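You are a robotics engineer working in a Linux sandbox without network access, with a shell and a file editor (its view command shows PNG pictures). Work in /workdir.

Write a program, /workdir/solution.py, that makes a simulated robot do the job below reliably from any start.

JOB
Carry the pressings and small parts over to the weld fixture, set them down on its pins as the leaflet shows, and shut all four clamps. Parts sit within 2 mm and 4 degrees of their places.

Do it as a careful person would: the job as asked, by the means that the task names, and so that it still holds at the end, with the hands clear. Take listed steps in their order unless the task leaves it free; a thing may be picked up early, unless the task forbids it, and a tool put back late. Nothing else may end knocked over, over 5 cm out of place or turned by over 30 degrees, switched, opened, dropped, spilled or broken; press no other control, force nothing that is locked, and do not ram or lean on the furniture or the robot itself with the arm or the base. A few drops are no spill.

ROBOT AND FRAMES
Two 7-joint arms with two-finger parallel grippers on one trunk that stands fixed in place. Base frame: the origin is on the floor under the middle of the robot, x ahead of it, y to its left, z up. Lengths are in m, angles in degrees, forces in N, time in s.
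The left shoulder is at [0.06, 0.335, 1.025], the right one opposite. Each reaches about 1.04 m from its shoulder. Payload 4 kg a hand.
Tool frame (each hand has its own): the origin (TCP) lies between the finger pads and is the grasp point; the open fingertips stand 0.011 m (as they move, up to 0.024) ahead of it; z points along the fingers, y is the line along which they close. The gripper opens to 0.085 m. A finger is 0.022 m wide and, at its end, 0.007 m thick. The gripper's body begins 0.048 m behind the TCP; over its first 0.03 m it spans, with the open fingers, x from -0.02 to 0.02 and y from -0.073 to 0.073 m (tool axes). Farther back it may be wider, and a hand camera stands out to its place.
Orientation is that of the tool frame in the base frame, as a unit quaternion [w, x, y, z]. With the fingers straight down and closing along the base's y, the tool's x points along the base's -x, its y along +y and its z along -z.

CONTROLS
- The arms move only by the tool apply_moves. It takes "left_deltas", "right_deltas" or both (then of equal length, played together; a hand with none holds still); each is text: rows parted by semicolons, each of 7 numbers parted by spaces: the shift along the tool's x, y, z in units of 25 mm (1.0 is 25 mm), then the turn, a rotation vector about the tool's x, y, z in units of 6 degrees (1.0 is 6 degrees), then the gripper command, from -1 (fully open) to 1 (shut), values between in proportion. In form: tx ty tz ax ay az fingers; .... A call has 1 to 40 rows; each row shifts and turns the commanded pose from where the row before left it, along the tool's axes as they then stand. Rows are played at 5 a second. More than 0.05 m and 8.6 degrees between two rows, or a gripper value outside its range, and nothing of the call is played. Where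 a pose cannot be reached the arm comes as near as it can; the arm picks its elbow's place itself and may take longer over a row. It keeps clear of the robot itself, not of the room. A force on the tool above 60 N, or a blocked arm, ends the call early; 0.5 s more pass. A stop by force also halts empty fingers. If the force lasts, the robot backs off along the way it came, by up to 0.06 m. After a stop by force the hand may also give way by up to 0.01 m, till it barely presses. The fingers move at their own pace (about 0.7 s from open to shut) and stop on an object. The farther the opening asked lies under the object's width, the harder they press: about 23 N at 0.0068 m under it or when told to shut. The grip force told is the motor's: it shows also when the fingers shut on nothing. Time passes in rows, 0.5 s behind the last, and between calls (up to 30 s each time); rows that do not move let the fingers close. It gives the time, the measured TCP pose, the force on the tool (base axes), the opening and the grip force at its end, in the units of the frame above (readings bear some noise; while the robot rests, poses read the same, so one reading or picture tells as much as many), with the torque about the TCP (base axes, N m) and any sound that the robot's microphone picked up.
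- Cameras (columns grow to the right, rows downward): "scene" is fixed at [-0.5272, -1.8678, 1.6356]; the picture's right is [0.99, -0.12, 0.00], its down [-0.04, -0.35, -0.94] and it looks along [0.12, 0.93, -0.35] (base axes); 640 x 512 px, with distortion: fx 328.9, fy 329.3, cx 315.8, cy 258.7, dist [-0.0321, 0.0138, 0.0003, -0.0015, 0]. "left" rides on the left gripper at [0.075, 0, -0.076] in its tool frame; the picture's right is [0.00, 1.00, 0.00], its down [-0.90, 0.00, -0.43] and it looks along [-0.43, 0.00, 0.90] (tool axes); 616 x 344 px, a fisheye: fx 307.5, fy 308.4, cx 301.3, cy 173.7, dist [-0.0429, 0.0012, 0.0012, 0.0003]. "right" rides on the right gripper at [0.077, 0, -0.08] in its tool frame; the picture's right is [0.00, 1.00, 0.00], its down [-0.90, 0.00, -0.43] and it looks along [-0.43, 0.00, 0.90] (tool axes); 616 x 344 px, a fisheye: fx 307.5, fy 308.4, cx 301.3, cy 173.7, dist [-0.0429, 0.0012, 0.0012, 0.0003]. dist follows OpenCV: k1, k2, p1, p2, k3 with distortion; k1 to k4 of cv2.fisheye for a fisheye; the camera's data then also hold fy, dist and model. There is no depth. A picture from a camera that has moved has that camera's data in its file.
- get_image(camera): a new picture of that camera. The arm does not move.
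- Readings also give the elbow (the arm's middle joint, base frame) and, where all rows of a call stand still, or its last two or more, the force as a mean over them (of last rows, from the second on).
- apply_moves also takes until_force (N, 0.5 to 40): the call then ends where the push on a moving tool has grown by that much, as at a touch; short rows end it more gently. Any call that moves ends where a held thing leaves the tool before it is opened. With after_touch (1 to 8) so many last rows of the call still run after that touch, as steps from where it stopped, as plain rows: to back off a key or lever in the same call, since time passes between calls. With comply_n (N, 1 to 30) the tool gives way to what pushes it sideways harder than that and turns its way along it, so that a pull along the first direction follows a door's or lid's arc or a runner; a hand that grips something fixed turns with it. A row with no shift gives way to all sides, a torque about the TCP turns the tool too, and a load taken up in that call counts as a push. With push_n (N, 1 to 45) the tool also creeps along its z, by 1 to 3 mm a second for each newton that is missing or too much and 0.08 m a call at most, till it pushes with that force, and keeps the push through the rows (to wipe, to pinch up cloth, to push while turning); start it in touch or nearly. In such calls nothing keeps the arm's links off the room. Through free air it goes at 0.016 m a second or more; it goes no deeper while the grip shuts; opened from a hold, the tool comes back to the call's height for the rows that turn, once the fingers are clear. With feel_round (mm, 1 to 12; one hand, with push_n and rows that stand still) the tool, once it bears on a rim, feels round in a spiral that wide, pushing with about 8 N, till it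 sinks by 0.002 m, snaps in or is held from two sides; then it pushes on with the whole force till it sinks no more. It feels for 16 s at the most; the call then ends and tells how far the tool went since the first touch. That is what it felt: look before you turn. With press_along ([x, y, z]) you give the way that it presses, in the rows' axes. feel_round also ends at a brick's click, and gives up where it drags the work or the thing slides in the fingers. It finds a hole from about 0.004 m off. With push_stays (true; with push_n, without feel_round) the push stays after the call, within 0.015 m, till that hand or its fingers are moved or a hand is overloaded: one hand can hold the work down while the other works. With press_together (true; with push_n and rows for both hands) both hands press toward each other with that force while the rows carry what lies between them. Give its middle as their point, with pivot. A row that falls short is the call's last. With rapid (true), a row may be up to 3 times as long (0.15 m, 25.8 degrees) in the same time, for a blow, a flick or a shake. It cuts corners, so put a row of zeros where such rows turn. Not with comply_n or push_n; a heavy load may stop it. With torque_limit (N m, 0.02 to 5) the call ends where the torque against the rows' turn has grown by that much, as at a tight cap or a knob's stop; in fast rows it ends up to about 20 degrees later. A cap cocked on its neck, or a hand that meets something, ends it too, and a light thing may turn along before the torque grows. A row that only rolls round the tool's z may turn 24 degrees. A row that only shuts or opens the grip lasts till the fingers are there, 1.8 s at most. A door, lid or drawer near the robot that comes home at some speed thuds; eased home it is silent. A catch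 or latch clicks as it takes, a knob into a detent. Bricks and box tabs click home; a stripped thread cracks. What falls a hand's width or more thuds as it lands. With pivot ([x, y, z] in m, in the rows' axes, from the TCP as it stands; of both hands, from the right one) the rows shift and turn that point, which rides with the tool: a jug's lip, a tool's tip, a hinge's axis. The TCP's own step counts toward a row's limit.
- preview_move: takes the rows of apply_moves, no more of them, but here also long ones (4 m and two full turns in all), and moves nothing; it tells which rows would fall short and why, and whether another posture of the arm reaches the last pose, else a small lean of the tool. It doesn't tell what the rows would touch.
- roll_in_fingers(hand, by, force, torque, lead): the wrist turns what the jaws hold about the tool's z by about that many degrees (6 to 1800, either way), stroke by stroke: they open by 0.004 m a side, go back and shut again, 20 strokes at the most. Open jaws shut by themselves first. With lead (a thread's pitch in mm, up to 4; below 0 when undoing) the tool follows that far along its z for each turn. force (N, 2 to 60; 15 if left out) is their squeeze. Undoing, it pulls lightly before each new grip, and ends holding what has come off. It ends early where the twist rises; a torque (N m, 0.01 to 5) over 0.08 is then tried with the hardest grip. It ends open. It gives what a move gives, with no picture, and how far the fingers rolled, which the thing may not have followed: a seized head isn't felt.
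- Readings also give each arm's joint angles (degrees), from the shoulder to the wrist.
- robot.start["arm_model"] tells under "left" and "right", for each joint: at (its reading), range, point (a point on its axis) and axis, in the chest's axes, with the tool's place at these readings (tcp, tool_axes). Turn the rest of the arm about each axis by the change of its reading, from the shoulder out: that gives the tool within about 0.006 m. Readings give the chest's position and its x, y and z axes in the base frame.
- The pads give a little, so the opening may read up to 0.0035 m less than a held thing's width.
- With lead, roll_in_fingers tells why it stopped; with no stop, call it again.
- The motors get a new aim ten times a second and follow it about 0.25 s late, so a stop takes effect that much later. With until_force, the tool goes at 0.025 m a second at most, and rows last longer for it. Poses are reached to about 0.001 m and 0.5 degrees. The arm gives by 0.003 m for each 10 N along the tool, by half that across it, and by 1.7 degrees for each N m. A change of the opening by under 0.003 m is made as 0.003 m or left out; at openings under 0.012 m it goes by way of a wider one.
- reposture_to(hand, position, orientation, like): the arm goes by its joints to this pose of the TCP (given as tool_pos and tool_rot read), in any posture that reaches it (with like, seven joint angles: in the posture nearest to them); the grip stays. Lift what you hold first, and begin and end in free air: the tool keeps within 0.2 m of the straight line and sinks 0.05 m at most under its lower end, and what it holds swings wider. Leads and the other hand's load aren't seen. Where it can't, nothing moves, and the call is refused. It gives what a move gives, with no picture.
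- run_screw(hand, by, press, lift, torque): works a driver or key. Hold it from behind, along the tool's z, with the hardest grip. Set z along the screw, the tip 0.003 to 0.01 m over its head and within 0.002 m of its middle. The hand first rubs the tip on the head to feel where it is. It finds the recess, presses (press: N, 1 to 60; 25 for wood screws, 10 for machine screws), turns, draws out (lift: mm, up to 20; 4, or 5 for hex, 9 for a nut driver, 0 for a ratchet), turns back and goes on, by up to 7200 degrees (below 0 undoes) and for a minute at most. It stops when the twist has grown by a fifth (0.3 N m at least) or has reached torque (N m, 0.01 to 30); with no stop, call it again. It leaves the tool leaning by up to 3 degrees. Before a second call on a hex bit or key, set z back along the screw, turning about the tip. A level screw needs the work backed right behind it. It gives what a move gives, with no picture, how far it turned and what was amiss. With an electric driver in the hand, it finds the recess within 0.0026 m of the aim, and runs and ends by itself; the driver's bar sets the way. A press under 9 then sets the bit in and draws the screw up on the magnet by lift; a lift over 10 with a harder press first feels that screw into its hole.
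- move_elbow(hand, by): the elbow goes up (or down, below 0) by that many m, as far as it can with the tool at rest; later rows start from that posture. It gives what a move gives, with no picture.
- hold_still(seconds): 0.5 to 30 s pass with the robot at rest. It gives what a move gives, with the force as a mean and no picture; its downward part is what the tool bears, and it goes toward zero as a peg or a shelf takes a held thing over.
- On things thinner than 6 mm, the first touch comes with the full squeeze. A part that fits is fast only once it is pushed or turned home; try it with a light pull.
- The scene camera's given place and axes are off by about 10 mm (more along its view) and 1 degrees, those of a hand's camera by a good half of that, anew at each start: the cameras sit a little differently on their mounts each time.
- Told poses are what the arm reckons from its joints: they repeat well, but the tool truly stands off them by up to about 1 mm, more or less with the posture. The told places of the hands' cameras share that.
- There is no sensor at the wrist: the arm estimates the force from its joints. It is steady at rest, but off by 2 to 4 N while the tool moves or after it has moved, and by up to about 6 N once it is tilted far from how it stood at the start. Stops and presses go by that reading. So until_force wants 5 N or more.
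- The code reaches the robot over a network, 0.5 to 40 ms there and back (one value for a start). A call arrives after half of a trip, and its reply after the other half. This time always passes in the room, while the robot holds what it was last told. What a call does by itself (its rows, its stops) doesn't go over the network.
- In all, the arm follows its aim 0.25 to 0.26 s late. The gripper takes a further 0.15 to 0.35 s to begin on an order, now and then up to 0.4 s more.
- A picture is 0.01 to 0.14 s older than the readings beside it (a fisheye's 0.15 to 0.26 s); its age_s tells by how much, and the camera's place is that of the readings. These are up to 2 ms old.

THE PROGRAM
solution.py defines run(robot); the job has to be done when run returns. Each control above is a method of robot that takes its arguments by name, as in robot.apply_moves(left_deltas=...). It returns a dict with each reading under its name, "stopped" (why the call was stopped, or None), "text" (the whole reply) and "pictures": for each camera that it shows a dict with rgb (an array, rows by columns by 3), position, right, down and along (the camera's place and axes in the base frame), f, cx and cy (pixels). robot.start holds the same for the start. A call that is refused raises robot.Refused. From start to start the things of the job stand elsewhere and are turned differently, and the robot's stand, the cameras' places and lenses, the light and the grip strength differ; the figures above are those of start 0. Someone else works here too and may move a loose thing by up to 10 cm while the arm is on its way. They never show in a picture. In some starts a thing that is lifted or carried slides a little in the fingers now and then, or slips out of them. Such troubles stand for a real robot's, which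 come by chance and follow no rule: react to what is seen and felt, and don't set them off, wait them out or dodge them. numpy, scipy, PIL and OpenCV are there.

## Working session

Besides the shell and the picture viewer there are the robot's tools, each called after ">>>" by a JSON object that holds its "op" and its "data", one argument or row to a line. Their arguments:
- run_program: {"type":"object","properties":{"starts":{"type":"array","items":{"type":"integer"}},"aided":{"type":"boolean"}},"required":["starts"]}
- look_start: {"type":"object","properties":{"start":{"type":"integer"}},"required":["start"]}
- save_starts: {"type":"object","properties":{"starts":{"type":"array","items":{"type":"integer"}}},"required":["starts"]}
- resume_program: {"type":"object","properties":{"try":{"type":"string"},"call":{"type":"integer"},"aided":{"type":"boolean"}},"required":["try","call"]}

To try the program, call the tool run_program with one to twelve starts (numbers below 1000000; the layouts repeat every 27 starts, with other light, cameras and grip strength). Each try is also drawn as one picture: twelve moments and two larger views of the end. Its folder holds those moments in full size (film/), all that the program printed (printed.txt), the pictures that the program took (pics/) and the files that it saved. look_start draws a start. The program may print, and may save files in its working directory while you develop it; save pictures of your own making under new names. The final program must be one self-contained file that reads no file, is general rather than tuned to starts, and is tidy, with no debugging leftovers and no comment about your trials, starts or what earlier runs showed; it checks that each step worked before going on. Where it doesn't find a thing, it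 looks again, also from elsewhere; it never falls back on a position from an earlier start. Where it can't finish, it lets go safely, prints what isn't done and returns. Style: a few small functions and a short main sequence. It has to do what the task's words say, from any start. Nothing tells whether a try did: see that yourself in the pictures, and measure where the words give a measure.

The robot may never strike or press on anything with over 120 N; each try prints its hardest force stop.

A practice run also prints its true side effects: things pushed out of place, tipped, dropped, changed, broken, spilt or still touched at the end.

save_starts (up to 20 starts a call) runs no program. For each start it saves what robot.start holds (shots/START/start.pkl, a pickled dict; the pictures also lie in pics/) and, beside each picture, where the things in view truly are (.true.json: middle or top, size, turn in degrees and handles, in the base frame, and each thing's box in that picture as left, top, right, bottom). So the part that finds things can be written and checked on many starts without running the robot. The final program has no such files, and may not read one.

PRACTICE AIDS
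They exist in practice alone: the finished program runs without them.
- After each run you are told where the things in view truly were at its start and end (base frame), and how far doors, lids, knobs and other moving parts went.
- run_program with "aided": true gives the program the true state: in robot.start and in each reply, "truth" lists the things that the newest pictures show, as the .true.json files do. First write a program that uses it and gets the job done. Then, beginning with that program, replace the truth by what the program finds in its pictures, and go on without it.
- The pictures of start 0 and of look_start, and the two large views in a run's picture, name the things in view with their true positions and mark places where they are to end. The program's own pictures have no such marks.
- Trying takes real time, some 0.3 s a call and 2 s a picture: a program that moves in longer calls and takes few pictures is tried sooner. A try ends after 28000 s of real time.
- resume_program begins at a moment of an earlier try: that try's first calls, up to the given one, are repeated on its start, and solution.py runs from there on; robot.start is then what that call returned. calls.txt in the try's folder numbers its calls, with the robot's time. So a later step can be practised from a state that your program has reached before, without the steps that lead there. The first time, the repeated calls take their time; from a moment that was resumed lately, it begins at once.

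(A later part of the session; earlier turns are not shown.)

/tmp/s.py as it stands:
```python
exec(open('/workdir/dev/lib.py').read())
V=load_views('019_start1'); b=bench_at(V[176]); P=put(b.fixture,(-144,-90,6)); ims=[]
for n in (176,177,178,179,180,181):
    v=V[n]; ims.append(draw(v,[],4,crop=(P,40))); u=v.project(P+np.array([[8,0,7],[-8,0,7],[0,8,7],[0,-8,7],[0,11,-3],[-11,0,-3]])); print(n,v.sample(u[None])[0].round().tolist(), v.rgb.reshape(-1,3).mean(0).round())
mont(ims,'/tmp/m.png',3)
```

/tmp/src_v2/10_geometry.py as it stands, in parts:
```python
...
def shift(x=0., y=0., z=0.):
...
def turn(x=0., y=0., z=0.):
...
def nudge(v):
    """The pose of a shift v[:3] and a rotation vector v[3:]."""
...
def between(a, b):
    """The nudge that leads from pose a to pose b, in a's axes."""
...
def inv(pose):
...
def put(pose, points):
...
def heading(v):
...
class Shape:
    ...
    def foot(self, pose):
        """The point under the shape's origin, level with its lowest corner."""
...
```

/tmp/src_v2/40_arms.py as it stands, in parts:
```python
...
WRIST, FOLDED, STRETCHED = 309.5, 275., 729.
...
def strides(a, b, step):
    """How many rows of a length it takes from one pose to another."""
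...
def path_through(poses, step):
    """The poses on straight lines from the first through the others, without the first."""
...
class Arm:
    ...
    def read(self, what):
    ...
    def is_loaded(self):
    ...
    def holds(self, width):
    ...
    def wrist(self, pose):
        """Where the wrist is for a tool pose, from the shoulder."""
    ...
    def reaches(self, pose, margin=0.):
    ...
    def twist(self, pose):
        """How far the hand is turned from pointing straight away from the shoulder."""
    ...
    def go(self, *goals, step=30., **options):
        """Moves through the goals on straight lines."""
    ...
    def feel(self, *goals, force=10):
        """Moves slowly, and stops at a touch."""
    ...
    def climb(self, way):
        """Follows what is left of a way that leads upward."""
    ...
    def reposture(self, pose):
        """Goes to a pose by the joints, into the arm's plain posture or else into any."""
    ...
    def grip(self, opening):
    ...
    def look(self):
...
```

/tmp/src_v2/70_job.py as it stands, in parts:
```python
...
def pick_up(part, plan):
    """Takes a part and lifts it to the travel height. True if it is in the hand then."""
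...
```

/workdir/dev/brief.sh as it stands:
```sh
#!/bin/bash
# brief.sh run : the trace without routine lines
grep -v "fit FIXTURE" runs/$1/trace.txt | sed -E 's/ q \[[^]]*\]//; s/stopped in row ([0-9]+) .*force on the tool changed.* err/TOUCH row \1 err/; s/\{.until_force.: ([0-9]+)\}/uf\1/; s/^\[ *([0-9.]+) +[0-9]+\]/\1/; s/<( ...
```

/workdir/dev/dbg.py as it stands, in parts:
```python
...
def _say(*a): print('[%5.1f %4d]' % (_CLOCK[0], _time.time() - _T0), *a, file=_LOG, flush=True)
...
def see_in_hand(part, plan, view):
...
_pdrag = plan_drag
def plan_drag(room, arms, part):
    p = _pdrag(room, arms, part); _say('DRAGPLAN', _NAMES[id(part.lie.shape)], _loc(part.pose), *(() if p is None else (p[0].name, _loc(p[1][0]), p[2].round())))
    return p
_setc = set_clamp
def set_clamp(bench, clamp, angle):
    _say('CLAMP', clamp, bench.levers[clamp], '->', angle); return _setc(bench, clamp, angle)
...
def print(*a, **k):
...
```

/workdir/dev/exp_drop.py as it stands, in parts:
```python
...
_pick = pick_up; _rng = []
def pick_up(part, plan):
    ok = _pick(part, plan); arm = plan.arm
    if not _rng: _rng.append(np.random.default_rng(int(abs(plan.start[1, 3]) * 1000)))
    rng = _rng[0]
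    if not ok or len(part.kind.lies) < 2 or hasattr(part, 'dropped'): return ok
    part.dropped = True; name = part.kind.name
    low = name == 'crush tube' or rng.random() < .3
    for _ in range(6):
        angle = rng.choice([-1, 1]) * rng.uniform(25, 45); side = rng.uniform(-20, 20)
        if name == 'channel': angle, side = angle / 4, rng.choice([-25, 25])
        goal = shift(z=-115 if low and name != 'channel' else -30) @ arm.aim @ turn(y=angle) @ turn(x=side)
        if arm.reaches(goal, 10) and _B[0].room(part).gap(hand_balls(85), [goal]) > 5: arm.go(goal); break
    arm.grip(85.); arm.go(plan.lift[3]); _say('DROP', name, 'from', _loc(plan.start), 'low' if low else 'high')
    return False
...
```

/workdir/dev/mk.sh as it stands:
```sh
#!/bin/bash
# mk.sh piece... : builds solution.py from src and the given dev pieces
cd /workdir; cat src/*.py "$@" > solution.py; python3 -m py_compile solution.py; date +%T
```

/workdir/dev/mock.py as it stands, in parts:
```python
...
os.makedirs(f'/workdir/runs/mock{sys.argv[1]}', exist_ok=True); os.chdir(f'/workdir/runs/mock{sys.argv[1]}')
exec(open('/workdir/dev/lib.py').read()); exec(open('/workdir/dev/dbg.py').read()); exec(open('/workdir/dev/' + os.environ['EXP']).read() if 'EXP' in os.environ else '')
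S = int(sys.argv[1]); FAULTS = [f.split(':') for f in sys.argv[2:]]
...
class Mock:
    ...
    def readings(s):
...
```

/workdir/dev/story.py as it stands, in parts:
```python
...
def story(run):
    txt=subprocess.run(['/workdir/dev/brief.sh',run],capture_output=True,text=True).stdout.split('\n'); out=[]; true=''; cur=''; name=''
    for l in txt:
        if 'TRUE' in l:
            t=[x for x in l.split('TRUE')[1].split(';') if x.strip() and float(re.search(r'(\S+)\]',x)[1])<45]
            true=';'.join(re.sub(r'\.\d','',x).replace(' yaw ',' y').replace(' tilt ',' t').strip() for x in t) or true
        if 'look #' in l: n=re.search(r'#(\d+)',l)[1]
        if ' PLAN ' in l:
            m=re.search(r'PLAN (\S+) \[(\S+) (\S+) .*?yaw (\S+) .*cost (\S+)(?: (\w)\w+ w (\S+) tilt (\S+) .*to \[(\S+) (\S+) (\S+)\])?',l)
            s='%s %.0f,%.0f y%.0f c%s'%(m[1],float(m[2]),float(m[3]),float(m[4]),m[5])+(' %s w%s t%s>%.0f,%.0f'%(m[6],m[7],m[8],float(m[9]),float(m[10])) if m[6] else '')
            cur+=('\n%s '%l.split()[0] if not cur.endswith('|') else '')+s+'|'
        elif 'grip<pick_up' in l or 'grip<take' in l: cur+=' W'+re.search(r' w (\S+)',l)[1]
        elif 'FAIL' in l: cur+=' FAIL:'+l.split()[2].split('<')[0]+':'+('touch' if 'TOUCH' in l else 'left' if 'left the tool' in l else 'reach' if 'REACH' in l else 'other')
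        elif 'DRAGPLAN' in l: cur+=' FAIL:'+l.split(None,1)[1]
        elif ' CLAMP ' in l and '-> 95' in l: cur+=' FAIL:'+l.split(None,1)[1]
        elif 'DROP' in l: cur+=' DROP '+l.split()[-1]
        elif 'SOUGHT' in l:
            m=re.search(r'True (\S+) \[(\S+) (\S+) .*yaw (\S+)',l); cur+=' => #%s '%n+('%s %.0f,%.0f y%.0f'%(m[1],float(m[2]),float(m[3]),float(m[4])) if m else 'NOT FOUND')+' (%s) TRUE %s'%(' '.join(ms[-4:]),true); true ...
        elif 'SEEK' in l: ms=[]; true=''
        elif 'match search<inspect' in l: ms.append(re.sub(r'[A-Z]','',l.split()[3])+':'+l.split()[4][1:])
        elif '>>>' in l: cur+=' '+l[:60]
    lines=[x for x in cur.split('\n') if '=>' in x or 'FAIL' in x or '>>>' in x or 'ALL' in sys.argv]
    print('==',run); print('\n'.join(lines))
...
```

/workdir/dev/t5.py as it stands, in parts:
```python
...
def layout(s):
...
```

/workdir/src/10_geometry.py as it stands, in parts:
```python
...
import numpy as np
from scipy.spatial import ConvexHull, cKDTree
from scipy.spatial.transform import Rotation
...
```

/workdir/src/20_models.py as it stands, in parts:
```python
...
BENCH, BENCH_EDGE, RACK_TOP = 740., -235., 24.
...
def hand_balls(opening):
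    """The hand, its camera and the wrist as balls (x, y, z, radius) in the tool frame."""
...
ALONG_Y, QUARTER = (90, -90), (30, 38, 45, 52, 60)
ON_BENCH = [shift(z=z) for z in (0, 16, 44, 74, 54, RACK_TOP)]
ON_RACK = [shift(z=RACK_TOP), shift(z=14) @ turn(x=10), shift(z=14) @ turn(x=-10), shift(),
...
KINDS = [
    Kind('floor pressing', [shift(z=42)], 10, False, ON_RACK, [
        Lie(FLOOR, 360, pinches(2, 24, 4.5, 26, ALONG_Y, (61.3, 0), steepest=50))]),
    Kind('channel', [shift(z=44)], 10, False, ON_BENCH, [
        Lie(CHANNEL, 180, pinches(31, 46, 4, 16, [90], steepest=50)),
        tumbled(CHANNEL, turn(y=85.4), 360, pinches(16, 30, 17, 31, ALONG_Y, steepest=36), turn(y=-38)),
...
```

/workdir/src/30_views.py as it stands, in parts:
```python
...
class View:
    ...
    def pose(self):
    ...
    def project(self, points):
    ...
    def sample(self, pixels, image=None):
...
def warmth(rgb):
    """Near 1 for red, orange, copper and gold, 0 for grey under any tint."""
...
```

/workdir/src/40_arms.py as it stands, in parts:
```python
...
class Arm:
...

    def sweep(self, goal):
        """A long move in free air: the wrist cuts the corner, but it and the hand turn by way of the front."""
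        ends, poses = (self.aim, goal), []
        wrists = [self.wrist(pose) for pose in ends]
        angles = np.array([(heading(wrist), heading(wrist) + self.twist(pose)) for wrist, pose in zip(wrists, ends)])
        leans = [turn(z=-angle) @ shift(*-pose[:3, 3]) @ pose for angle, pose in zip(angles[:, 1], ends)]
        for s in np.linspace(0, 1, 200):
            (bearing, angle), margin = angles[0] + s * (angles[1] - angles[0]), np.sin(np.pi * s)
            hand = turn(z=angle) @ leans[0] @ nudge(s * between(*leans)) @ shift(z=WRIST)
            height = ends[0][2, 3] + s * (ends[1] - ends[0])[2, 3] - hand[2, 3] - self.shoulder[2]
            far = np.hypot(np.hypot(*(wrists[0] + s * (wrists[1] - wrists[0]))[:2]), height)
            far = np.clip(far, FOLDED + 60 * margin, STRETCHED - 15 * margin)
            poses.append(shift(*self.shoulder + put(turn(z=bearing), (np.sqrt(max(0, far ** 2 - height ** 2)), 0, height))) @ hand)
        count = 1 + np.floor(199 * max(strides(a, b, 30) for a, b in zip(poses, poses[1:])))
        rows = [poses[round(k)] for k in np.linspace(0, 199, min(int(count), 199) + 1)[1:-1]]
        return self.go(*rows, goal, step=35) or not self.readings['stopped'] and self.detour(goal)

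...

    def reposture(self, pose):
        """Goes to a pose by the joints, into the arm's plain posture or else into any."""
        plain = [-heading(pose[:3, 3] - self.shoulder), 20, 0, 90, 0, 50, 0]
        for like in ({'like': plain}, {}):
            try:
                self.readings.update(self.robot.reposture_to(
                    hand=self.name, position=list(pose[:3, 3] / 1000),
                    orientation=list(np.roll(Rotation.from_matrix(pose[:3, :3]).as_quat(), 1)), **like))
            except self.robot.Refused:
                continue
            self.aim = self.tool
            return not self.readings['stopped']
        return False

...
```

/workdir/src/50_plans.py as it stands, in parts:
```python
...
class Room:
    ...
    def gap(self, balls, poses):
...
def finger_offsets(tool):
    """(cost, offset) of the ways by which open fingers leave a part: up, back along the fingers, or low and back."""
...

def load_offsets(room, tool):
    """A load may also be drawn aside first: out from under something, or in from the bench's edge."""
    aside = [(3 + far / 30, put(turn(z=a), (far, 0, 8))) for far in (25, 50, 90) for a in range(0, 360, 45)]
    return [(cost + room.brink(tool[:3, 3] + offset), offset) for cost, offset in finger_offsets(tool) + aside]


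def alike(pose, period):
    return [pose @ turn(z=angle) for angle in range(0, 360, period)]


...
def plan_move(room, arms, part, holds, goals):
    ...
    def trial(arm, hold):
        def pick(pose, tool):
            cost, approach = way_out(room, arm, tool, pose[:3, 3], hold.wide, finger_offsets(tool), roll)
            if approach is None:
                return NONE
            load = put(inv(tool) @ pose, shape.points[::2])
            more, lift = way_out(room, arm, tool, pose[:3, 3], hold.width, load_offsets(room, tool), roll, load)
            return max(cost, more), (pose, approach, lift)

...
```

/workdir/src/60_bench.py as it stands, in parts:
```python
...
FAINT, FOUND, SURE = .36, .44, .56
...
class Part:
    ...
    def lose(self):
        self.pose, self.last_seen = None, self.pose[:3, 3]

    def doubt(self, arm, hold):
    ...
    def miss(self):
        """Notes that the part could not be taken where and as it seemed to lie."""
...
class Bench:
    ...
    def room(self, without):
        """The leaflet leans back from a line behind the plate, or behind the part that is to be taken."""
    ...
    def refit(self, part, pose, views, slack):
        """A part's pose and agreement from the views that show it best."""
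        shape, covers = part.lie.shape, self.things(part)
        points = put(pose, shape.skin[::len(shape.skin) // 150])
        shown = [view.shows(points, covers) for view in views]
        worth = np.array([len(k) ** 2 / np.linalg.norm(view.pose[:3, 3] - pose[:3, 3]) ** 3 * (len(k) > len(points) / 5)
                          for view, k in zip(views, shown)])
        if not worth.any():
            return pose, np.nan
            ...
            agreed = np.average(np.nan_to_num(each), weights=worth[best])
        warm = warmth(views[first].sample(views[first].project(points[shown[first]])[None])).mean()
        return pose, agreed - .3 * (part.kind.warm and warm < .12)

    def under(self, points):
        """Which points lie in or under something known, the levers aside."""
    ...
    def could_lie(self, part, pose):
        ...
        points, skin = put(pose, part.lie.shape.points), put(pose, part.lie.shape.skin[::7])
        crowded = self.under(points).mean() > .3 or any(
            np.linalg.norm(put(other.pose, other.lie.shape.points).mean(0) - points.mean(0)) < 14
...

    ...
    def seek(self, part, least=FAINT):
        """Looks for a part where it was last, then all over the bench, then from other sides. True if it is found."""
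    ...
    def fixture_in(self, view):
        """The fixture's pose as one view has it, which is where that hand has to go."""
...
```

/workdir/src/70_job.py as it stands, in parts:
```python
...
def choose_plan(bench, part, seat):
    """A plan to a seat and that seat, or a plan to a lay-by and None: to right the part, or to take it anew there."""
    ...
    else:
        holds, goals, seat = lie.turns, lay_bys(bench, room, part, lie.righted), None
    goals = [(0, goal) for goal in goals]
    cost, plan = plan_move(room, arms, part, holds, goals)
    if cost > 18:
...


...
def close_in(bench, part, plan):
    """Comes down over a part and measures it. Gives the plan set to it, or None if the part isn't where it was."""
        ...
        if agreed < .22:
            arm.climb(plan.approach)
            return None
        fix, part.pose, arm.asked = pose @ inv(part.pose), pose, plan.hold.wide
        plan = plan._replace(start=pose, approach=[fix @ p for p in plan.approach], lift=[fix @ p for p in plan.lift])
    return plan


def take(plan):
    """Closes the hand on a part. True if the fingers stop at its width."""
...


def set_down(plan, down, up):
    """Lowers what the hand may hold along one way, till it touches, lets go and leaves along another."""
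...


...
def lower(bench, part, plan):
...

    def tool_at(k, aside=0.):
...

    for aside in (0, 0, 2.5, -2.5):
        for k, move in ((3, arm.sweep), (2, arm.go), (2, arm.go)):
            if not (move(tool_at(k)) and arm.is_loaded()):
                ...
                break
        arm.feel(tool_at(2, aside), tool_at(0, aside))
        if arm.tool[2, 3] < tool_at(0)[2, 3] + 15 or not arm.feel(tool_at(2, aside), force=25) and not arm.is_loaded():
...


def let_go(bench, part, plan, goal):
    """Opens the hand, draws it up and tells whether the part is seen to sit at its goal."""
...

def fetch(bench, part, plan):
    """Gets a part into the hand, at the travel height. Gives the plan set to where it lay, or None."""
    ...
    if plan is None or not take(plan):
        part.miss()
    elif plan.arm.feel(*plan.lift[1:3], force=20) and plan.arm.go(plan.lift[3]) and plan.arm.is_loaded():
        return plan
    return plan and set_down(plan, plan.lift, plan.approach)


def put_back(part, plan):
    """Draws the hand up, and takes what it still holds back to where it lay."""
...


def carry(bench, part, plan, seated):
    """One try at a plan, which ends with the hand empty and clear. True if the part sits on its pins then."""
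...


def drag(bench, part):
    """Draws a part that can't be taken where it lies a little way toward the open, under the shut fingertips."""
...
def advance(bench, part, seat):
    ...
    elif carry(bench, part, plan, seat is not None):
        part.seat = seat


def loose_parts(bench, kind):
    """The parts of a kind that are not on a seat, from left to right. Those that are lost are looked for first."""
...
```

View /tmp/m.png

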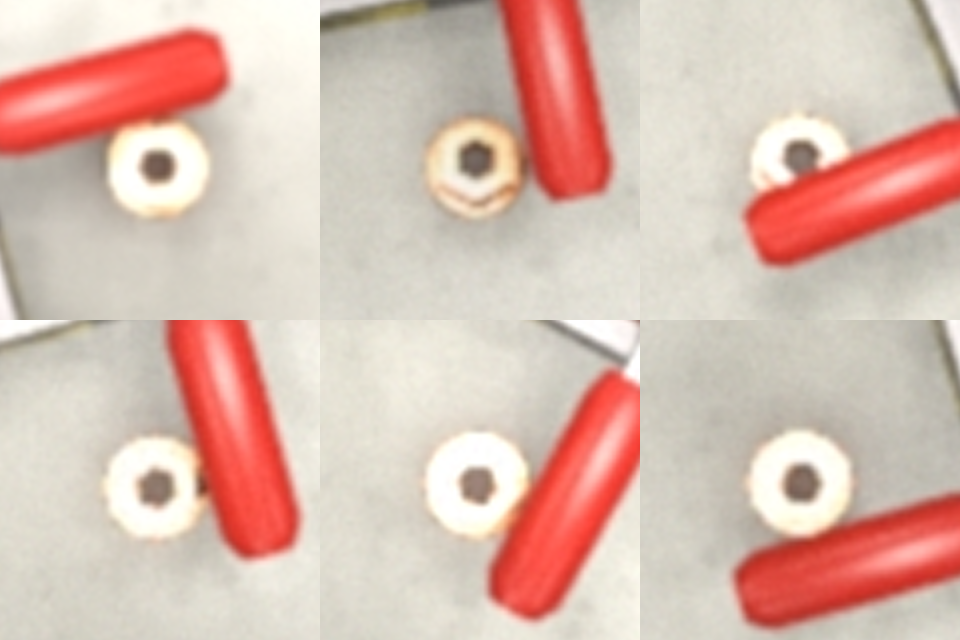

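```bash
cd /workdir; cp -r src /tmp/src_v3; python3 - <<'E'
def sub(f, a, b):
    s=open(f).read(); assert s.count(a)==1, (f, a, s.count(a)); open(f,'w').write(s.replace(a,b))
def cut(f, a, b, new):
    s=open(f).read(); i=s.index(a); j=s.index(b,i); open(f,'w').write(s[:i]+new+s[j:])
G,M,V,A,P,B,J=['src/%s.py'%n for n in ('10_geometry','20_models','30_views','40_arms','50_plans','60_bench','70_job')]
sub(G,"from scipy.spatial import ConvexHull","from scipy.ndimage import minimum_filter1d\nfrom scipy.spatial import ConvexHull")
sub(M,"(0, 16, 44, 74, 54, RACK_TOP)","(0, 16, 45, 75, 54, RACK_TOP)")
cut(A,"    def sweep(self, goal):","    def reposture",'''    def arc(self, start, goal):
        """The poses of a long move: the wrist cuts the corner, but it and the hand turn by way of the front."""
        ends, poses = (start, goal), []
        wrists = [self.wrist(pose) for pose in ends]
        angles = np.array([(heading(wrist), heading(wrist) + self.twist(pose)) for wrist, pose in zip(wrists, ends)])
        leans = [turn(z=-angle) @ shift(*-pose[:3, 3]) @ pose for angle, pose in zip(angles[:, 1], ends)]
        for s in np.linspace(0, 1, 200):
            (bearing, angle), margin = angles[0] + s * (angles[1] - angles[0]), np.sin(np.pi * s)
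            hand = turn(z=angle) @ leans[0] @ nudge(s * between(*leans)) @ shift(z=WRIST)
            height = start[2, 3] + s * (goal - start)[2, 3] - hand[2, 3] - self.shoulder[2]
            far = np.hypot(np.hypot(*(wrists[0] + s * (wrists[1] - wrists[0]))[:2]), height)
            far = np.clip(far, FOLDED + 60 * margin, STRETCHED - 15 * margin)
            poses.append(shift(*self.shoulder + put(turn(z=bearing), (np.sqrt(max(0, far ** 2 - height ** 2)), 0, height))) @ hand)
        count = 1 + np.floor(199 * max(strides(a, b, 30) for a, b in zip(poses, poses[1:])))
        return [poses[round(k)] for k in np.linspace(0, 199, min(int(count), 199) + 1)[1:-1]] + [goal]

    def sweep(self, goal, way=None):
        """Moves to a goal in free air, in an arc or by a given way."""
        return self.go(*way or self.arc(self.aim, goal), step=35) or not self.readings['stopped'] and self.detour(goal)

    def detour(self, goal):
        """Comes to a pose by the joints, high enough for the dip that this takes."""
        self.go(shift(z=60 + max(0, (goal - self.aim)[2, 3])) @ self.aim)
        return any(self.reposture(shift(z=z) @ goal) for z in (60, 30, 0)) and self.go(goal)

''')
cut(P,"def load_offsets","def alike",'''def load_offsets(tool):
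    """A load may also be drawn aside first, out from under something."""
    return finger_offsets(tool) + [(3 + far / 30, put(turn(z=a), (far, 0, 8))) for far in (25, 50, 90) for a in range(0, 360, 45)]


''')
sub(P,"load_offsets(room, tool), roll, load)","load_offsets(tool), roll, load)")
sub(P,"def plan_drag",'''def skim(room, part, plan):
    """The way from over a part to over its goal, as low as the room allows, so that the part can't fall far."""
    load = put(inv(plan.lift[0]) @ plan.start, part.lie.shape.points[::4])
    balls = np.vstack([hand_balls(plan.hold.width), np.c_[load, np.linalg.norm(load, axis=1) / 5]]) + (0, 0, 0, 10)

    def leeway(pose):
        lower = ((depth, shift(z=-depth - 8) @ pose) for depth in range(0, 121, 8))
        return next((depth for depth, low in lower if room.gap(balls, [low]) < 0 or not plan.arm.reaches(low, 8)), 128)

    high = [plan.lift[3], *plan.arm.arc(plan.lift[3], plan.lower[3])]
    return [shift(z=-depth) @ pose for depth, pose in zip(minimum_filter1d([leeway(pose) for pose in high], 3), high)]


def plan_drag''')
sub(B,'''        self.pose, self.last_seen = None, self.pose[:3, 3]
''','''        if self.pose is not None:
            self.pose, self.last_seen = None, self.pose[:3, 3]
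''')
sub(B,'''        warm = warmth(views[first].sample(views[first].project(points[shown[first]])[None])).mean()
        return pose, agreed - .3 * (part.kind.warm and warm < .12)
''','''        colours = views[first].sample(views[first].project(points[shown[first]])[None])
        warm_or_glaring = np.maximum(warmth(colours), colours[..., 0] > 240).mean() > .12
        return pose, agreed - .3 * (part.kind.warm and not warm_or_glaring)
''')
sub(B,"crowded = self.under(points).mean()","crowded = self.under(points + (0, 0, 3)).mean()")
sub(J,'''    goals = [(0, goal) for goal in goals]
''','''    goals = [(0 if seat is not None else np.linalg.norm((goal - part.pose)[:2, 3]) / 100, goal) for goal in goals]
''')
sub(J,'''            arm.climb(plan.approach)
            return None
''','''            arm.climb(plan.approach)
            part.miss()
            return None
''')
cut(J,"def take(","def set_down",'''def pick_up(part, plan):
    """Closes the hand on a part and lifts it clear. True if the fingers stop at its width and keep it."""
    arm = plan.arm
    if arm.feel(*plan.approach[2::-1]):
        arm.grip(0)
    if not arm.holds(plan.hold.width):
        part.miss()
        return False
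    return arm.feel(*plan.lift[1:3], force=20) and arm.is_loaded()


''')
cut(J,"        for k, move in ((3, arm.sweep), (2, arm.go), (2, arm.go)):","        arm.feel(tool_at(2, aside), tool_at(0",'''        for _ in range(3):
            view = arm.look()
            held, fix = see_in_hand(part, plan, view), bench.fixture_in(view) @ inv(bench.fixture)
            lined_up = np.linalg.norm(between(arm.tool, tool_at(2)) / (1, 1, 1, .7, .7, .7)) < 2
            if not (arm.is_loaded() and (lined_up or arm.go(tool_at(2)))):
                return None
            if lined_up:
                break
''')
cut(J,"def fetch(","def put_back","")
cut(J,"def carry(","def drag",'''def install(bench, part, plan):
    """Sets a held part down on its pins. True if it is seen there, or was felt to go there and is seen nowhere else."""
    goal = lower(bench, part, plan)
    if goal is None:
        put_back(part, plan)
        return False
    felt, part.pose = plan.arm.is_loaded(), plan.goal
    if let_go(bench, part, plan, goal):
        return True
    part.lose()
    return felt and not bench.seek(part, SURE)


def carry(bench, part, plan, seated):
    """One try at a plan, which ends with the hand empty and clear. True if the part sits on its pins then."""
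    part.tried.append(plan)
    plan = close_in(bench, part, plan)
    if plan is None:
        return False
    way = skim(bench.room(part), part, plan)
    if not pick_up(part, plan):
        set_down(plan, plan.lift, plan.approach)
    elif not (plan.arm.sweep(plan.lower[3], way) and plan.arm.is_loaded()):
        put_back(part, plan)
    elif seated:
        return install(bench, part, plan)
    else:
        set_down(plan, plan.lower, plan.retreat)
        part.pose, part.tried = plan.goal, []
    return False


''')
sub(J,'''    part.miss()
    part.lose()
    if plan is not None:''','''    part.miss()
    if plan is not None:''')
sub(J,'''        part.seat = seat


def loose''','''        part.pose, part.lie, part.seat = plan.goal, part.kind.lies[0], seat
        return
    part.lose()


def loose''')
D='dev/dbg.py'
sub(D,"_setc = set_clamp\n",'''_skim = skim
def skim(room, part, plan):
    way = _skim(room, part, plan); held = inv(plan.lift[0]) @ plan.start
    _say('  skim', ' '.join('%.0f,%.0f:%.0f' % tuple(part.lie.shape.foot(inv(_B[0].fixture) @ p @ held)) for p in way)); return way
_setc = set_clamp
''')
E
cat > dev/t17.py <<'E'
"""how high the loads go, and how near to the edge"""
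exec(open('/workdir/dev/t5.py').read().split("def dry")[0])
for s in map(int,sys.argv[1:]):
    b=layout(s); F=b.fixture
    if any(p.pose is None for p in b.parts): continue
    for kind in KINDS:
        for k,p in enumerate(sorted([p for p in b.parts if p.kind is kind],key=lambda p:-(inv(F)@p.pose)[1,3])):
            pl,seat=choose_plan(b,p,k); t=time.time(); way=skim(b.room(p),p,pl); t=time.time()-t; held=inv(pl.lift[0])@pl.start
            def risk(way):
                q=np.array([p.lie.shape.foot(inv(F)@w@held) for w in path_through([pl.lift[2],*way],35)]); r=np.exp(-(q[:,0]-BENCH_EDGE)/(.5*q[:,2])); return q,r
            q,r=risk(way); r0=risk([pl.lift[3],*pl.arm.arc(pl.lift[3],pl.lower[3])])[1]
            print(s,'%-8s'%kind.name.split()[-1],'%.1fs sum %.2f was %.2f max %.2f'%(t,r.sum(),r0.sum(),r.max()),' '.join('%.0f,%.0f:%.0f'%tuple(x) for x in q[::2]),'end %.0f'%q[-1,2],flush=True)
            p.pose=F@kind.seats[k]; p.seat=k
E
(python3 dev/t17.py 0 1 3 > /tmp/a.txt 2>&1 & python3 dev/t17.py 19 24 5 > /tmp/b.txt 2>&1; wait); cat /tmp/a.txt /tmp/b.txt | cut -c1-220
```

```text
0 pressing 0.6s sum 0.72 was 0.90 max 0.06 -0,384:74 8,357:106 20,306:129 25,279:168 30,230:167 31,180:167 29,135:166 23,93:165 15,52:164 5,17:163 end 163
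0 channel  1.9s sum 1.73 was 5.50 max 0.22 -180,-434:74 -148,-426:82 -130,-419:82 -99,-404:82 -75,-388:82 -53,-370:90 -27,-344:90 -8,-320:90 8,-295:106 24,-262:114 32,-241:122 37,-224:170 44,-189:170 47,-161:170 47,-134:
0 tube     1.0s sum 0.44 was 2.40 max 0.09 -141,294:42 -112,264:42 -83,229:42 -63,199:54 -51,181:98 -43,167:162 -20,121:162 -9,96:122 end 122
0 tube     0.7s sum 1.16 was 3.60 max 0.34 -191,141:82 -148,105:82 -117,75:94 -87,44:114 -50,1:114 -24,-34:110 -0,-70:122 end 122
0 member   0.7s sum 0.84 was 1.11 max 0.07 0,-385:66 -2,-351:82 -4,-318:113 -5,-284:145 -5,-250:169 -4,-204:168 -3,-158:168 -1,-109:167 0,-56:167 -0,0:167 end 167
0 bracket  1.2s sum 1.88 was 6.00 max 0.55 -210,-105:82 -173,-65:82 -148,-39:58 -125,-14:42 -109,2:106 -82,27:114 -57,47:130 -34,61:130 -11,69:122 end 114
0 bracket  1.1s sum 0.60 was 1.15 max 0.04 97,-276:41 94,-268:38 84,-247:38 77,-233:39 70,-219:47 64,-206:103 58,-194:159 52,-181:168 45,-169:168 37,-153:168 32,-141:168 24,-125:161 19,-114:137 14,-103:121 9,-92:122 2,-7
0 nut      0.5s sum 0.32 was 0.51 max 0.05 46,298:42 45,264:74 43,230:114 40,206:162 31,161:170 17,115:170 9,92:122 end 122
0 nut      0.5s sum 0.84 was 3.57 max 0.14 -189,-228:42 -142,-196:42 -119,-179:66 -105,-167:114 -76,-143:146 -36,-107:146 0,-70:122 end 122
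1 pressing 0.5s sum 0.76 was 0.94 max 0.06 -0,384:74 8,356:106 19,303:129 24,277:169 29,226:169 29,177:168 27,132:168 21,90:168 14,51:167 5,16:167 end 167
1 channel  1.0s sum 0.46 was 0.82 max 0.06 16,-500:74 39,-448:90 57,-394:90 68,-338:98 73,-282:106 73,-227:122 70,-202:170 61,-150:170 48,-102:170 31,-58:170 11,-18:170 0,-0:130 end 130
1 tube     1.6s sum 0.20 was 0.89 max 0.02 12,278:98 39,231:98 56,201:98 72,173:123 87,147:123 98,127:139 105,114:139 108,106:139 108,101:140 104,99:132 97,98:116 85,97:116 68,93:116 45,87:93 17,77:125 end 125
1 tube     0.7s sum 1.14 was 3.45 max 0.30 -186,106:64 -163,90:82 -118,56:82 -97,38:106 -55,-3:106 -18,-47:122 end 122
1 member   0.7s sum 0.67 was 0.94 max 0.06 0,-385:66 10,-337:90 17,-288:113 19,-265:169 22,-216:169 22,-166:169 19,-118:169 13,-69:168 5,-22:168 end 168
1 bracket  1.4s sum 0.72 was 2.32 max 0.05 -40,493:42 -29,473:42 -19,452:42 -9,429:42 -1,406:42 5,389:42 13,358:42 17,340:42 21,316:74 23,298:106 26,273:114 26,254:114 26,238:162 26,213:170 24,189:170 21,165:170 17,142:1
1 bracket  0.6s sum 0.28 was 0.39 max 0.05 97,-258:50 73,-209:60 66,-197:113 60,-185:165 36,-139:176 12,-93:154 0,-70:123 end 123
1 nut      0.7s sum 0.51 was 2.46 max 0.08 -141,-65:68 -126,-61:42 -105,-53:86 -85,-42:106 -58,-21:106 -35,5:106 -15,36:122 -0,70:122 end 122
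1 nut      0.4s sum 0.52 was 0.71 max 0.06 -18,-330:42 -12,-303:106 -4,-261:130 -0,-233:158 4,-188:170 4,-129:170 1,-85:146 end 122
3 pressing 0.6s sum 0.95 was 1.12 max 0.06 0,384:72 8,356:112 19,303:129 23,278:169 28,229:169 28,184:169 26,142:169 22,107:169 16,74:169 10,45:170 5,21:170 -0,0:170 end 170
3 channel  1.9s sum 2.13 was 5.94 max 0.18 -164,-457:64 -155,-454:82 -133,-442:82 -116,-433:82 -100,-421:82 -78,-404:82 -58,-385:82 -44,-370:90 -31,-353:90 -15,-330:90 -4,-311:94 9,-286:114 17,-266:114 23,-246:122 28,-22
3 tube     0.5s sum 0.15 was 2.39 max 0.03 -150,274:42 -111,237:42 -77,198:58 -47,158:82 -27,125:98 -10,92:122 end 122
3 tube     0.8s sum 0.35 was 3.53 max 0.09 -184,64:42 -146,42:42 -106,17:42 -84,2:106 -42,-31:106 0,-70:122 end 122
3 member   0.8s sum 0.88 was 1.10 max 0.06 0,-385:66 2,-346:86 2,-308:114 2,-282:170 1,-235:170 0,-189:170 0,-145:170 0,-99:170 1,-51:170 0,0:170 end 170
3 bracket  0.5s sum 0.43 was 0.49 max 0.06 44,276:80 43,262:135 38,219:172 28,165:175 15,116:177 8,92:146 0,70:115 end 115
3 bracket  0.9s sum 1.49 was 3.95 max 0.12 -114,-279:42 -104,-268:42 -91,-252:42 -82,-240:42 -73,-228:42 -65,-216:70 -58,-206:122 -53,-198:170 -46,-185:170 -36,-166:170 -30,-153:170 -22,-135:170 -17,-121:170 -12,-108:170
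3 nut      0.6s sum 0.39 was 4.70 max 0.16 -196,343:42 -158,301:42 -124,259:42 -92,216:42 -65,175:82 -38,133:98 -12,91:122 end 122
3 nut      0.6s sum 1.19 was 4.08 max 0.41 -199,117:82 -155,81:82 -117,46:82 -82,10:106 -50,-22:106 -17,-54:122 end 122
19 pressing 0.6s sum 0.74 was 0.92 max 0.06 -0,384:74 8,356:106 20,304:129 25,277:169 30,227:168 31,178:168 28,133:167 23,91:167 15,51:166 5,17:166 end 166
19 channel  0.9s sum 2.65 was 4.85 max 0.23 -186,-354:42 -173,-330:82 -146,-280:90 -134,-256:138 -109,-209:154 -86,-164:154 -61,-117:162 -38,-72:170 -12,-24:170 0,0:130 end 130
19 tube     0.9s sum 0.96 was 6.04 max 0.23 -204,386:42 -178,361:42 -149,332:42 -121,299:42 -92,261:50 -66,221:42 -53,198:74 -45,183:138 -29,149:170 -14,111:146 -0,70:122 end 122
19 tube     1.4s sum 0.22 was 1.64 max 0.03 -80,278:42 -62,224:42 -54,196:66 -40,145:90 -32,106:102 -24,69:114 -15,22:90 -9,-14:98 -4,-48:122 end 122
19 member   0.8s sum 0.74 was 1.02 max 0.06 0,-385:66 3,-339:90 6,-293:113 7,-270:169 9,-223:169 9,-175:168 9,-126:168 7,-76:168 3,-25:167 end 167
19 bracket  1.4s sum 0.50 was 1.18 max 0.04 92,277:39 87,259:40 82,242:40 78,231:40 72,215:44 66,199:56 62,188:97 57,179:161 53,169:169 46,154:169 39,141:169 34,131:162 30,122:122 25,113:122 18,100:122 10,87:121 5,78:121
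19 bracket  0.9s sum 2.94 was 5.24 max 0.36 -193,-107:82 -167,-95:90 -153,-89:138 -127,-78:146 -104,-70:146 -82,-64:146 -60,-61:146 -40,-60:122 -19,-64:122 -0,-70:114 end 114
19 nut      0.6s sum 0.58 was 2.21 max 0.11 -151,211:42 -111,179:42 -98,168:101 -73,145:146 -36,109:146 -18,90:122 end 122
19 nut      0.6s sum 0.06 was 0.33 max 0.02 155,-286:42 124,-236:42 100,-201:70 84,-178:94 61,-147:106 30,-107:114 -0,-70:122 end 122
24 pressing 0.5s sum 0.72 was 0.90 max 0.06 -0,384:74 8,357:106 20,306:129 25,279:168 30,230:167 31,180:167 29,135:166 23,93:165 15,52:164 5,17:163 end 163
24 channel  0.8s sum 2.82 was 4.91 max 0.26 -194,-273:50 -180,-253:82 -150,-211:98 -136,-191:146 -106,-150:146 -77,-110:146 -62,-88:170 -32,-46:170 -8,-11:150 end 130
24 tube     0.4s sum 0.54 was 0.76 max 0.07 -18,281:106 -13,249:134 -8,216:170 -3,170:170 1,122:170 1,96:122 end 122
24 tube     0.7s sum 1.68 was 5.18 max 0.33 -210,159:42 -189,142:82 -149,105:82 -109,66:98 -70,23:114 -34,-22:98 -17,-46:122 end 122
24 member   0.7s sum 0.84 was 1.11 max 0.07 0,-385:66 -2,-351:82 -4,-318:113 -5,-284:145 -5,-250:169 -4,-204:168 -3,-158:168 -1,-109:167 0,-56:167 -0,0:167 end 167
24 bracket  1.0s sum 1.05 was 3.12 max 0.11 -133,257:42 -111,244:42 -91,230:42 -70,212:74 -63,205:132 -51,192:170 -36,169:170 -29,155:170 -17,126:170 -8,100:138 0,70:114 end 114
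24 bracket  0.5s sum 1.03 was 1.30 max 0.06 58,-244:74 52,-234:103 42,-219:135 34,-206:167 23,-190:167 14,-175:168 7,-162:168 4,-155:168 0,-141:168 -2,-128:169 -2,-113:169 -2,-101:137 -1,-89:106 -0,-70:98 end 98
24 nut      0.5s sum 0.53 was 2.34 max 0.10 -169,39:42 -142,42:74 -114,45:106 -57,56:106 0,70:122 end 122
24 nut      0.5s sum 0.46 was 3.09 max 0.09 -185,-24:42 -135,-31:58 -109,-36:106 -55,-50:114 0,-70:122 end 122
5 pressing 0.6s sum 0.74 was 0.92 max 0.06 -0,384:74 8,356:106 20,304:129 25,277:169 30,227:168 31,178:168 28,133:167 23,91:167 15,51:166 5,17:166 end 166
5 channel  1.6s sum 2.22 was 5.34 max 0.18 -165,-346:63 -150,-343:82 -132,-337:90 -109,-328:90 -86,-316:90 -70,-306:90 -44,-286:90 -30,-273:114 -13,-253:114 -3,-240:142 10,-219:170 18,-203:170 27,-181:170 34,-159:170 37,
5 tube     1.2s sum 0.49 was 5.16 max 0.21 -202,317:42 -168,293:42 -135,264:42 -100,230:42 -69,191:58 -53,169:82 -25,122:98 -12,96:122 end 122
5 tube     0.8s sum 1.36 was 2.52 max 0.19 -137,-63:66 -127,-69:114 -106,-82:146 -76,-94:146 -49,-101:146 -32,-101:122 -17,-100:98 -3,-94:122 4,-85:122 3,-75:122 end 122
5 member   0.8s sum 0.74 was 1.02 max 0.06 0,-385:66 3,-339:90 6,-293:113 7,-270:169 9,-223:169 9,-175:168 9,-126:168 7,-76:168 3,-25:167 end 167
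5 bracket  0.9s sum 0.83 was 2.91 max 0.11 -149,245:42 -122,219:42 -97,193:42 -88,184:100 -72,166:146 -50,139:161 -29,111:161 -14,91:145 0,70:113 end 113
5 bracket  0.4s sum 0.53 was 0.68 max 0.06 26,-284:80 27,-267:115 28,-249:164 27,-212:173 24,-172:175 17,-131:177 9,-101:150 0,-70:123 end 123
5 nut      0.6s sum 0.47 was 2.77 max 0.08 -176,43:42 -128,46:74 -103,49:106 -52,58:114 0,70:122 end 122
5 nut      0.5s sum 0.45 was 1.07 max 0.10 -85,-234:42 -60,-193:42 -54,-182:102 -47,-171:162 -23,-123:162 -11,-97:122 end 122
```

```bash
cd /workdir; sed -i "s/'grip<take' in l/'grip<take' in l/" dev/story.py; (timeout 500 python3 dev/mock.py 19 drop:tube:10,10,0,80,0,0:lift drop:nut:0,0,0:71 > /tmp/a.txt 2>&1 &  timeout 500 python3 dev/mock.py 2 drop:tube:0,0,0:71 drop:bracket:0,0,0,170,0,0:lift slide:channel:0,0,-3,8,0,0:lift > /tmp/b.txt 2>&1; wait); tail -n3 /tmp/a.txt; tail -n3 /tmp/b.txt; python3 dev/story.py mock19 mock2 | cut -c1-200; grep -c "out of reach" runs/mock19/trace.txt runs/mock2/trace.txt; grep skim runs/mock2/trace.txt | cut -c1-250
```

```text
Stopped (a crush tube was not found). Not done: crush tube, cross member, seat bracket, seat bracket, weld nut, weld nut, left front clamp, right front clamp, left end clamp, right end clamp.
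MOCK 19 clock 534 bad [('cross member', '[   0.  -384.9   24.3] yaw 90.0 tilt 0.0'), ('crush tube', '[-27.1 200.6   8.9] yaw -110.3 tilt 90.0'), ('seat bracket', '[ 92.1 277.    0.3] yaw -59.0 tilt 0.0'), ('weld nut', '[-150.9  211.1    0.8] yaw 134.0 tilt 0.0'), ('seat bracket', '[-183.9 -107.9    0.3] yaw 84.0 tilt 0.0'), ('weld nut', '[ 155.  -286.     0.8] yaw 48.0 tilt 0.0')] levers [95. 95. 95. 95.] unused faults [['drop', 'nut', '0,0,0', '71']]
MOCK 2 clock 566 bad [] levers [0. 0. 0. 0.] unused faults []
== mock19
88.9 TUBE -204,386 y0 c1.3 l w17.3 t20>-0,70| W17.3 => #33 TUBE1 -39,205 y70 (1:.90) TRUE 
134.3 TUBE1 -39,205 y70 cinf|TUBE1 -39,205 y70 cinf| FAIL:DRAGPLAN TUBE1 [-39.3 205. 0.3] yaw 69.9 tilt 0.0 right [-39.8 204.8 44.5] yaw 30.0 tilt 155.0 [0. 35. 0.] => #43 TUBE1 -39,205 y70 (1:.80) TR
189.3 TUBE1 -39,205 y70 cinf|TUBE1 -39,205 y70 cinf| FAIL:DRAGPLAN TUBE1 [-39.4 205. 0.3] yaw 69.7 tilt 0.0 right [-39.8 204.8 44.5] yaw 30.0 tilt 155.0 [0. 35. 0.] => #48 TUBE1 -39,205 y70 (1:.70) TR
243.4 TUBE1 -39,205 y70 cinf|TUBE1 -39,205 y70 cinf| FAIL:DRAGPLAN TUBE1 [-39.4 205. 0.3] yaw 69.8 tilt 0.0 right [-39.8 204.8 44.5] yaw 30.0 tilt 155.0 [0. 35. 0.] => #53 TUBE1 -39,205 y70 (1:.60) TR
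297.5 TUBE1 -39,205 y70 cinf|TUBE1 -39,205 y70 cinf| FAIL:DRAGPLAN TUBE1 [-39.3 205. 0.3] yaw 69.8 tilt 0.0 right [-39.8 204.8 44.5] yaw 30.0 tilt 155.0 [0. 35. 0.] => #67 TUBE1 -39,205 y70 (1:.50) TR
382.1 TUBE1 -39,205 y70 cinf|TUBE1 -39,205 y70 cinf| FAIL:DRAGPLAN TUBE1 [-39.4 205. 0.3] yaw 69.8 tilt 0.0 right [-39.8 204.8 44.5] yaw 30.0 tilt 155.0 [0. 35. 0.] => #96 NOT FOUND () TRUE  >>> Stopp
== mock2
90.3 TUBE -115,300 y0 c1.4 l w17.3 t20>-0,70| W17.3 => #37 TUBE 0,70 y-0 (:.65 1:.47) TRUE 
170.0 BRACKET 98,502 y165 c10.0 l w40 t20>-0,70| W40.0 => #54 BRACKET1 55,300 y172 (:.52 1:.81 2:.48) TRUE 
210.4 BRACKET1 55,300 y172 cinf|BRACKET1 55,300 y172 c6.2 l w50 t20>-165,-30| W50.7 => #61 BRACKET1 -165,-30 y45 (:.52 1:.82 2:.48) TRUE 
256.3 BRACKET1 -165,-30 y45 c2.3 r w50 t45>-157,8| W50.6 => #68 BRACKET2 -165,0 y134 (2:.73) TRUE 
288.8 BRACKET2 -165,0 y134 cinf|BRACKET2 -165,0 y134 c0.7 r w49 t20>-160,290| W50.6 => #75 BRACKET2 -160,290 y135 (2:.72) TRUE 
333.7 BRACKET2 -160,290 y135 c1.2 l w48 t45>-140,230| W48.5 => #82 BRACKET -160,230 y90 (:.75 1:.44 2:.44 3:.37) TRUE 
443.8 NUT -175,-192 y14 c1.0 l w19 t20>0,-70| W21.4 >>> MOCK 2 clock 566 bad [] levers [0. 0. 0. 0.] unused faul
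runs/mock19/trace.txt:0
runs/mock2/trace.txt:0
[ 54.4   29]   skim 0,386:74 8,359:98 15,333:122 20,306:130 25,279:169 28,253:169 30,229:169 31,204:169 31,179:168 30,157:168 28,134:168 26,112:168 23,92:167 19,71:167 15,52:167 10,33:167 5,17:166 -0,0:166
[ 75.2   33]   skim -174,-334:82 -161,-309:90 -148,-285:90 -134,-259:138 -122,-235:154 -110,-212:154 -98,-188:154 -85,-164:154 -73,-141:154 -62,-118:170 -50,-95:170 -38,-72:170 -25,-47:170 -12,-24:170 -0,-0:130
[ 95.0   37]   skim -115,300:42 -103,284:42 -92,267:42 -81,249:42 -69,231:42 -58,211:42 -47,189:114 -36,167:170 -26,144:170 -17,121:170 -8,96:122 -0,70:122
[123.1   46]   skim -168,251:42 -155,238:42 -141,222:42 -128,207:42 -115,190:42 -101,172:74 -88,152:146 -75,132:146 -63,111:146 -52,88:146 -40,63:146 -30,39:90 -21,14:90 -13,-13:98 -6,-42:122 0,-70:122
[155.6   49]   skim 0,-385:66 2,-363:66 3,-339:90 5,-317:114 6,-293:114 7,-270:169 8,-246:169 9,-223:169 9,-198:169 9,-175:169 9,-152:169 9,-126:168 8,-103:168 7,-76:168 5,-52:168 3,-25:168 -0,-0:168
[186.7   52]   skim 98,502:42 94,474:51 89,447:51 84,421:52 78,395:52 73,371:45 67,346:45 61,323:46 55,300:94 49,275:111 43,252:111 38,230:168 32,208:176 27,185:177 22,163:177 16,140:178 11,117:178 6,94:163 -0,70:115
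[214.4   85]   skim 55,300:40 52,285:97 48,271:105 44,256:113 39,240:113 34,225:169 28,209:169 21,193:169 14,176:169 5,160:169 -3,144:169 -14,126:169 -25,110:169 -36,94:154 -47,79:146 -60,63:146 -73,49:138 -87,34:114 -102,20:114 -117,7:106 -132,-6:42
[261.5  116]   skim -165,-30:42 -185,-44:40 -205,-54:38 -225,-61:37 -244,-65:35 -261,-65:34 -276,-63:33 -289,-59:32 -299,-52:31 -307,-44:30 -312,-35:30 -313,-24:30 -311,-13:30 -307,-3:30 -299,6:31 -288,14:32 -275,20:33 -259,25:34 -241,27:35 -222,26:3
[292.0  147]   skim -165,0:42 -162,20:42 -159,40:74 -156,62:82 -153,84:90 -151,107:90 -150,132:90 -149,156:90 -150,182:74 -151,207:42 -153,235:42 -156,261:42 -160,290:42
[339.5  172]   skim -160,290:42 -172,288:40 -180,287:37 -187,288:35 -191,289:33 -194,290:32 -194,292:31 -192,292:30 -189,292:30 -185,291:30 -179,289:30 -173,285:31 -167,281:32 -161,274:34 -154,265:35 -149,255:38 -144,244:40 -140,230:42
[371.2  204]   skim -160,230:42 -147,220:42 -134,209:42 -123,199:42 -111,187:42 -100,177:130 -89,166:146 -79,156:146 -68,145:146 -59,135:146 -50,126:146 -41,115:146 -32,106:146 -24,96:146 -16,87:138 -7,78:122 -0,70:113
[400.1  208]   skim -97,-253:42 -87,-241:42 -78,-230:42 -69,-218:42 -61,-206:98 -53,-194:162 -47,-183:170 -40,-171:170 -34,-160:170 -29,-149:170 -24,-138:170 -20,-127:170 -16,-117:170 -12,-106:170 -9,-96:98 -6,-87:98 -3,-79:98 0,-70:98
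[431.0  211]   skim -191,386:42 -171,368:42 -151,347:42 -133,327:42 -116,305:42 -98,281:42 -82,258:42 -67,234:42 -53,209:106 -40,181:170 -28,155:170 -18,128:170 -8,98:162 -0,70:122
[447.5  213]   skim -175,-192:42 -152,-179:74 -129,-166:90 -107,-152:138 -85,-137:146 -64,-122:146 -42,-105:146 -21,-88:138 0,-70:122
```

```bash
cd /workdir; python3 - <<'E'
def sub(f, a, b):
    s=open(f).read(); assert s.count(a)==1, (f, a, s.count(a)); open(f,'w').write(s.replace(a,b))
P='src/50_plans.py'
sub(P,'''def skim(room''','''def straightened(arm, arc):
    """An arc on which the TCP swings out as little as the arm's reach allows."""
    places = np.array([pose[:3, 3] for pose in arc])
    bulges = places - np.linspace(places[0], places[-1], len(arc))
    ways = ([shift(*-share * bulge) @ pose for bulge, pose in zip(bulges, arc)] for share in (1, .75, .5, .25))
    return next((way for way in ways if all(arm.reaches(pose, 8) for pose in way[1:-1])), arc)


def skim(room''')
sub(P,"high = [plan.lift[3], *plan.arm.arc(plan.lift[3], plan.lower[3])]","high = straightened(plan.arm, [plan.lift[3], *plan.arm.arc(plan.lift[3], plan.lower[3])])")
E
timeout 500 python3 dev/mock.py 2 drop:tube:0,0,0:71 drop:bracket:0,0,0,170,0,0:lift slide:channel:0,0,-3,8,0,0:lift | tail -n2;  grep skim runs/mock2/trace.txt | cut -c1-200 | sed -n 6,11p; grep -c "out of reach" runs/mock2/trace.txt; dev/mk.sh dev/dbg.py
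```

```text
MOCK 2 clock 612 bad [('weld nut', '[  0.1 -70.   76.4] yaw -114.9 tilt 0.0')] levers [0. 0. 0. 0.] unused faults []
[186.3   42]   skim 98,502:42 93,478:51 87,454:51 82,430:52 76,406:52 71,382:45 66,358:45 60,334:46 55,310:46 49,286:103 44,262:111 38,238:168 33,214:176 27,190:177 22,166:177 16,142:178 11,118:178 5,
[213.4   71]   skim 49,286:106 23,279:114 -4,272:114 -30,265:114 -56,258:106 -82,251:42 -108,244:42 -134,237:42 -160,230:42
[242.7   90]   skim -160,230:42 -160,232:40 -160,233:37 -159,235:35 -158,236:34 -157,237:32 -156,238:31 -155,238:30 -154,239:30 -153,239:30 -152,238:30 -151,238:31 -150,237:32 -149,236:33 -149,235:35 
[274.4  108]   skim -160,230:42 -160,204:42 -161,178:74 -161,152:82 -162,126:90 -162,100:90 -163,74:90 -163,48:82 -164,22:42 -164,-4:42 -165,-30:42
[329.7  128]   skim -165,-30:42 -165,-10:42 -165,10:42 -165,30:42
[373.4  147]   skim -165,30:42 -164,27:40 -163,24:37 -162,21:35 -160,18:34 -159,15:33 -158,12:32 -157,9:32 -155,5:32 -154,3:32 -153,-0:33 -153,-3:34 -152,-6:36 -151,-8:38 -151,-10:40 -151,-12:43 -151,
0
11:55:17
```

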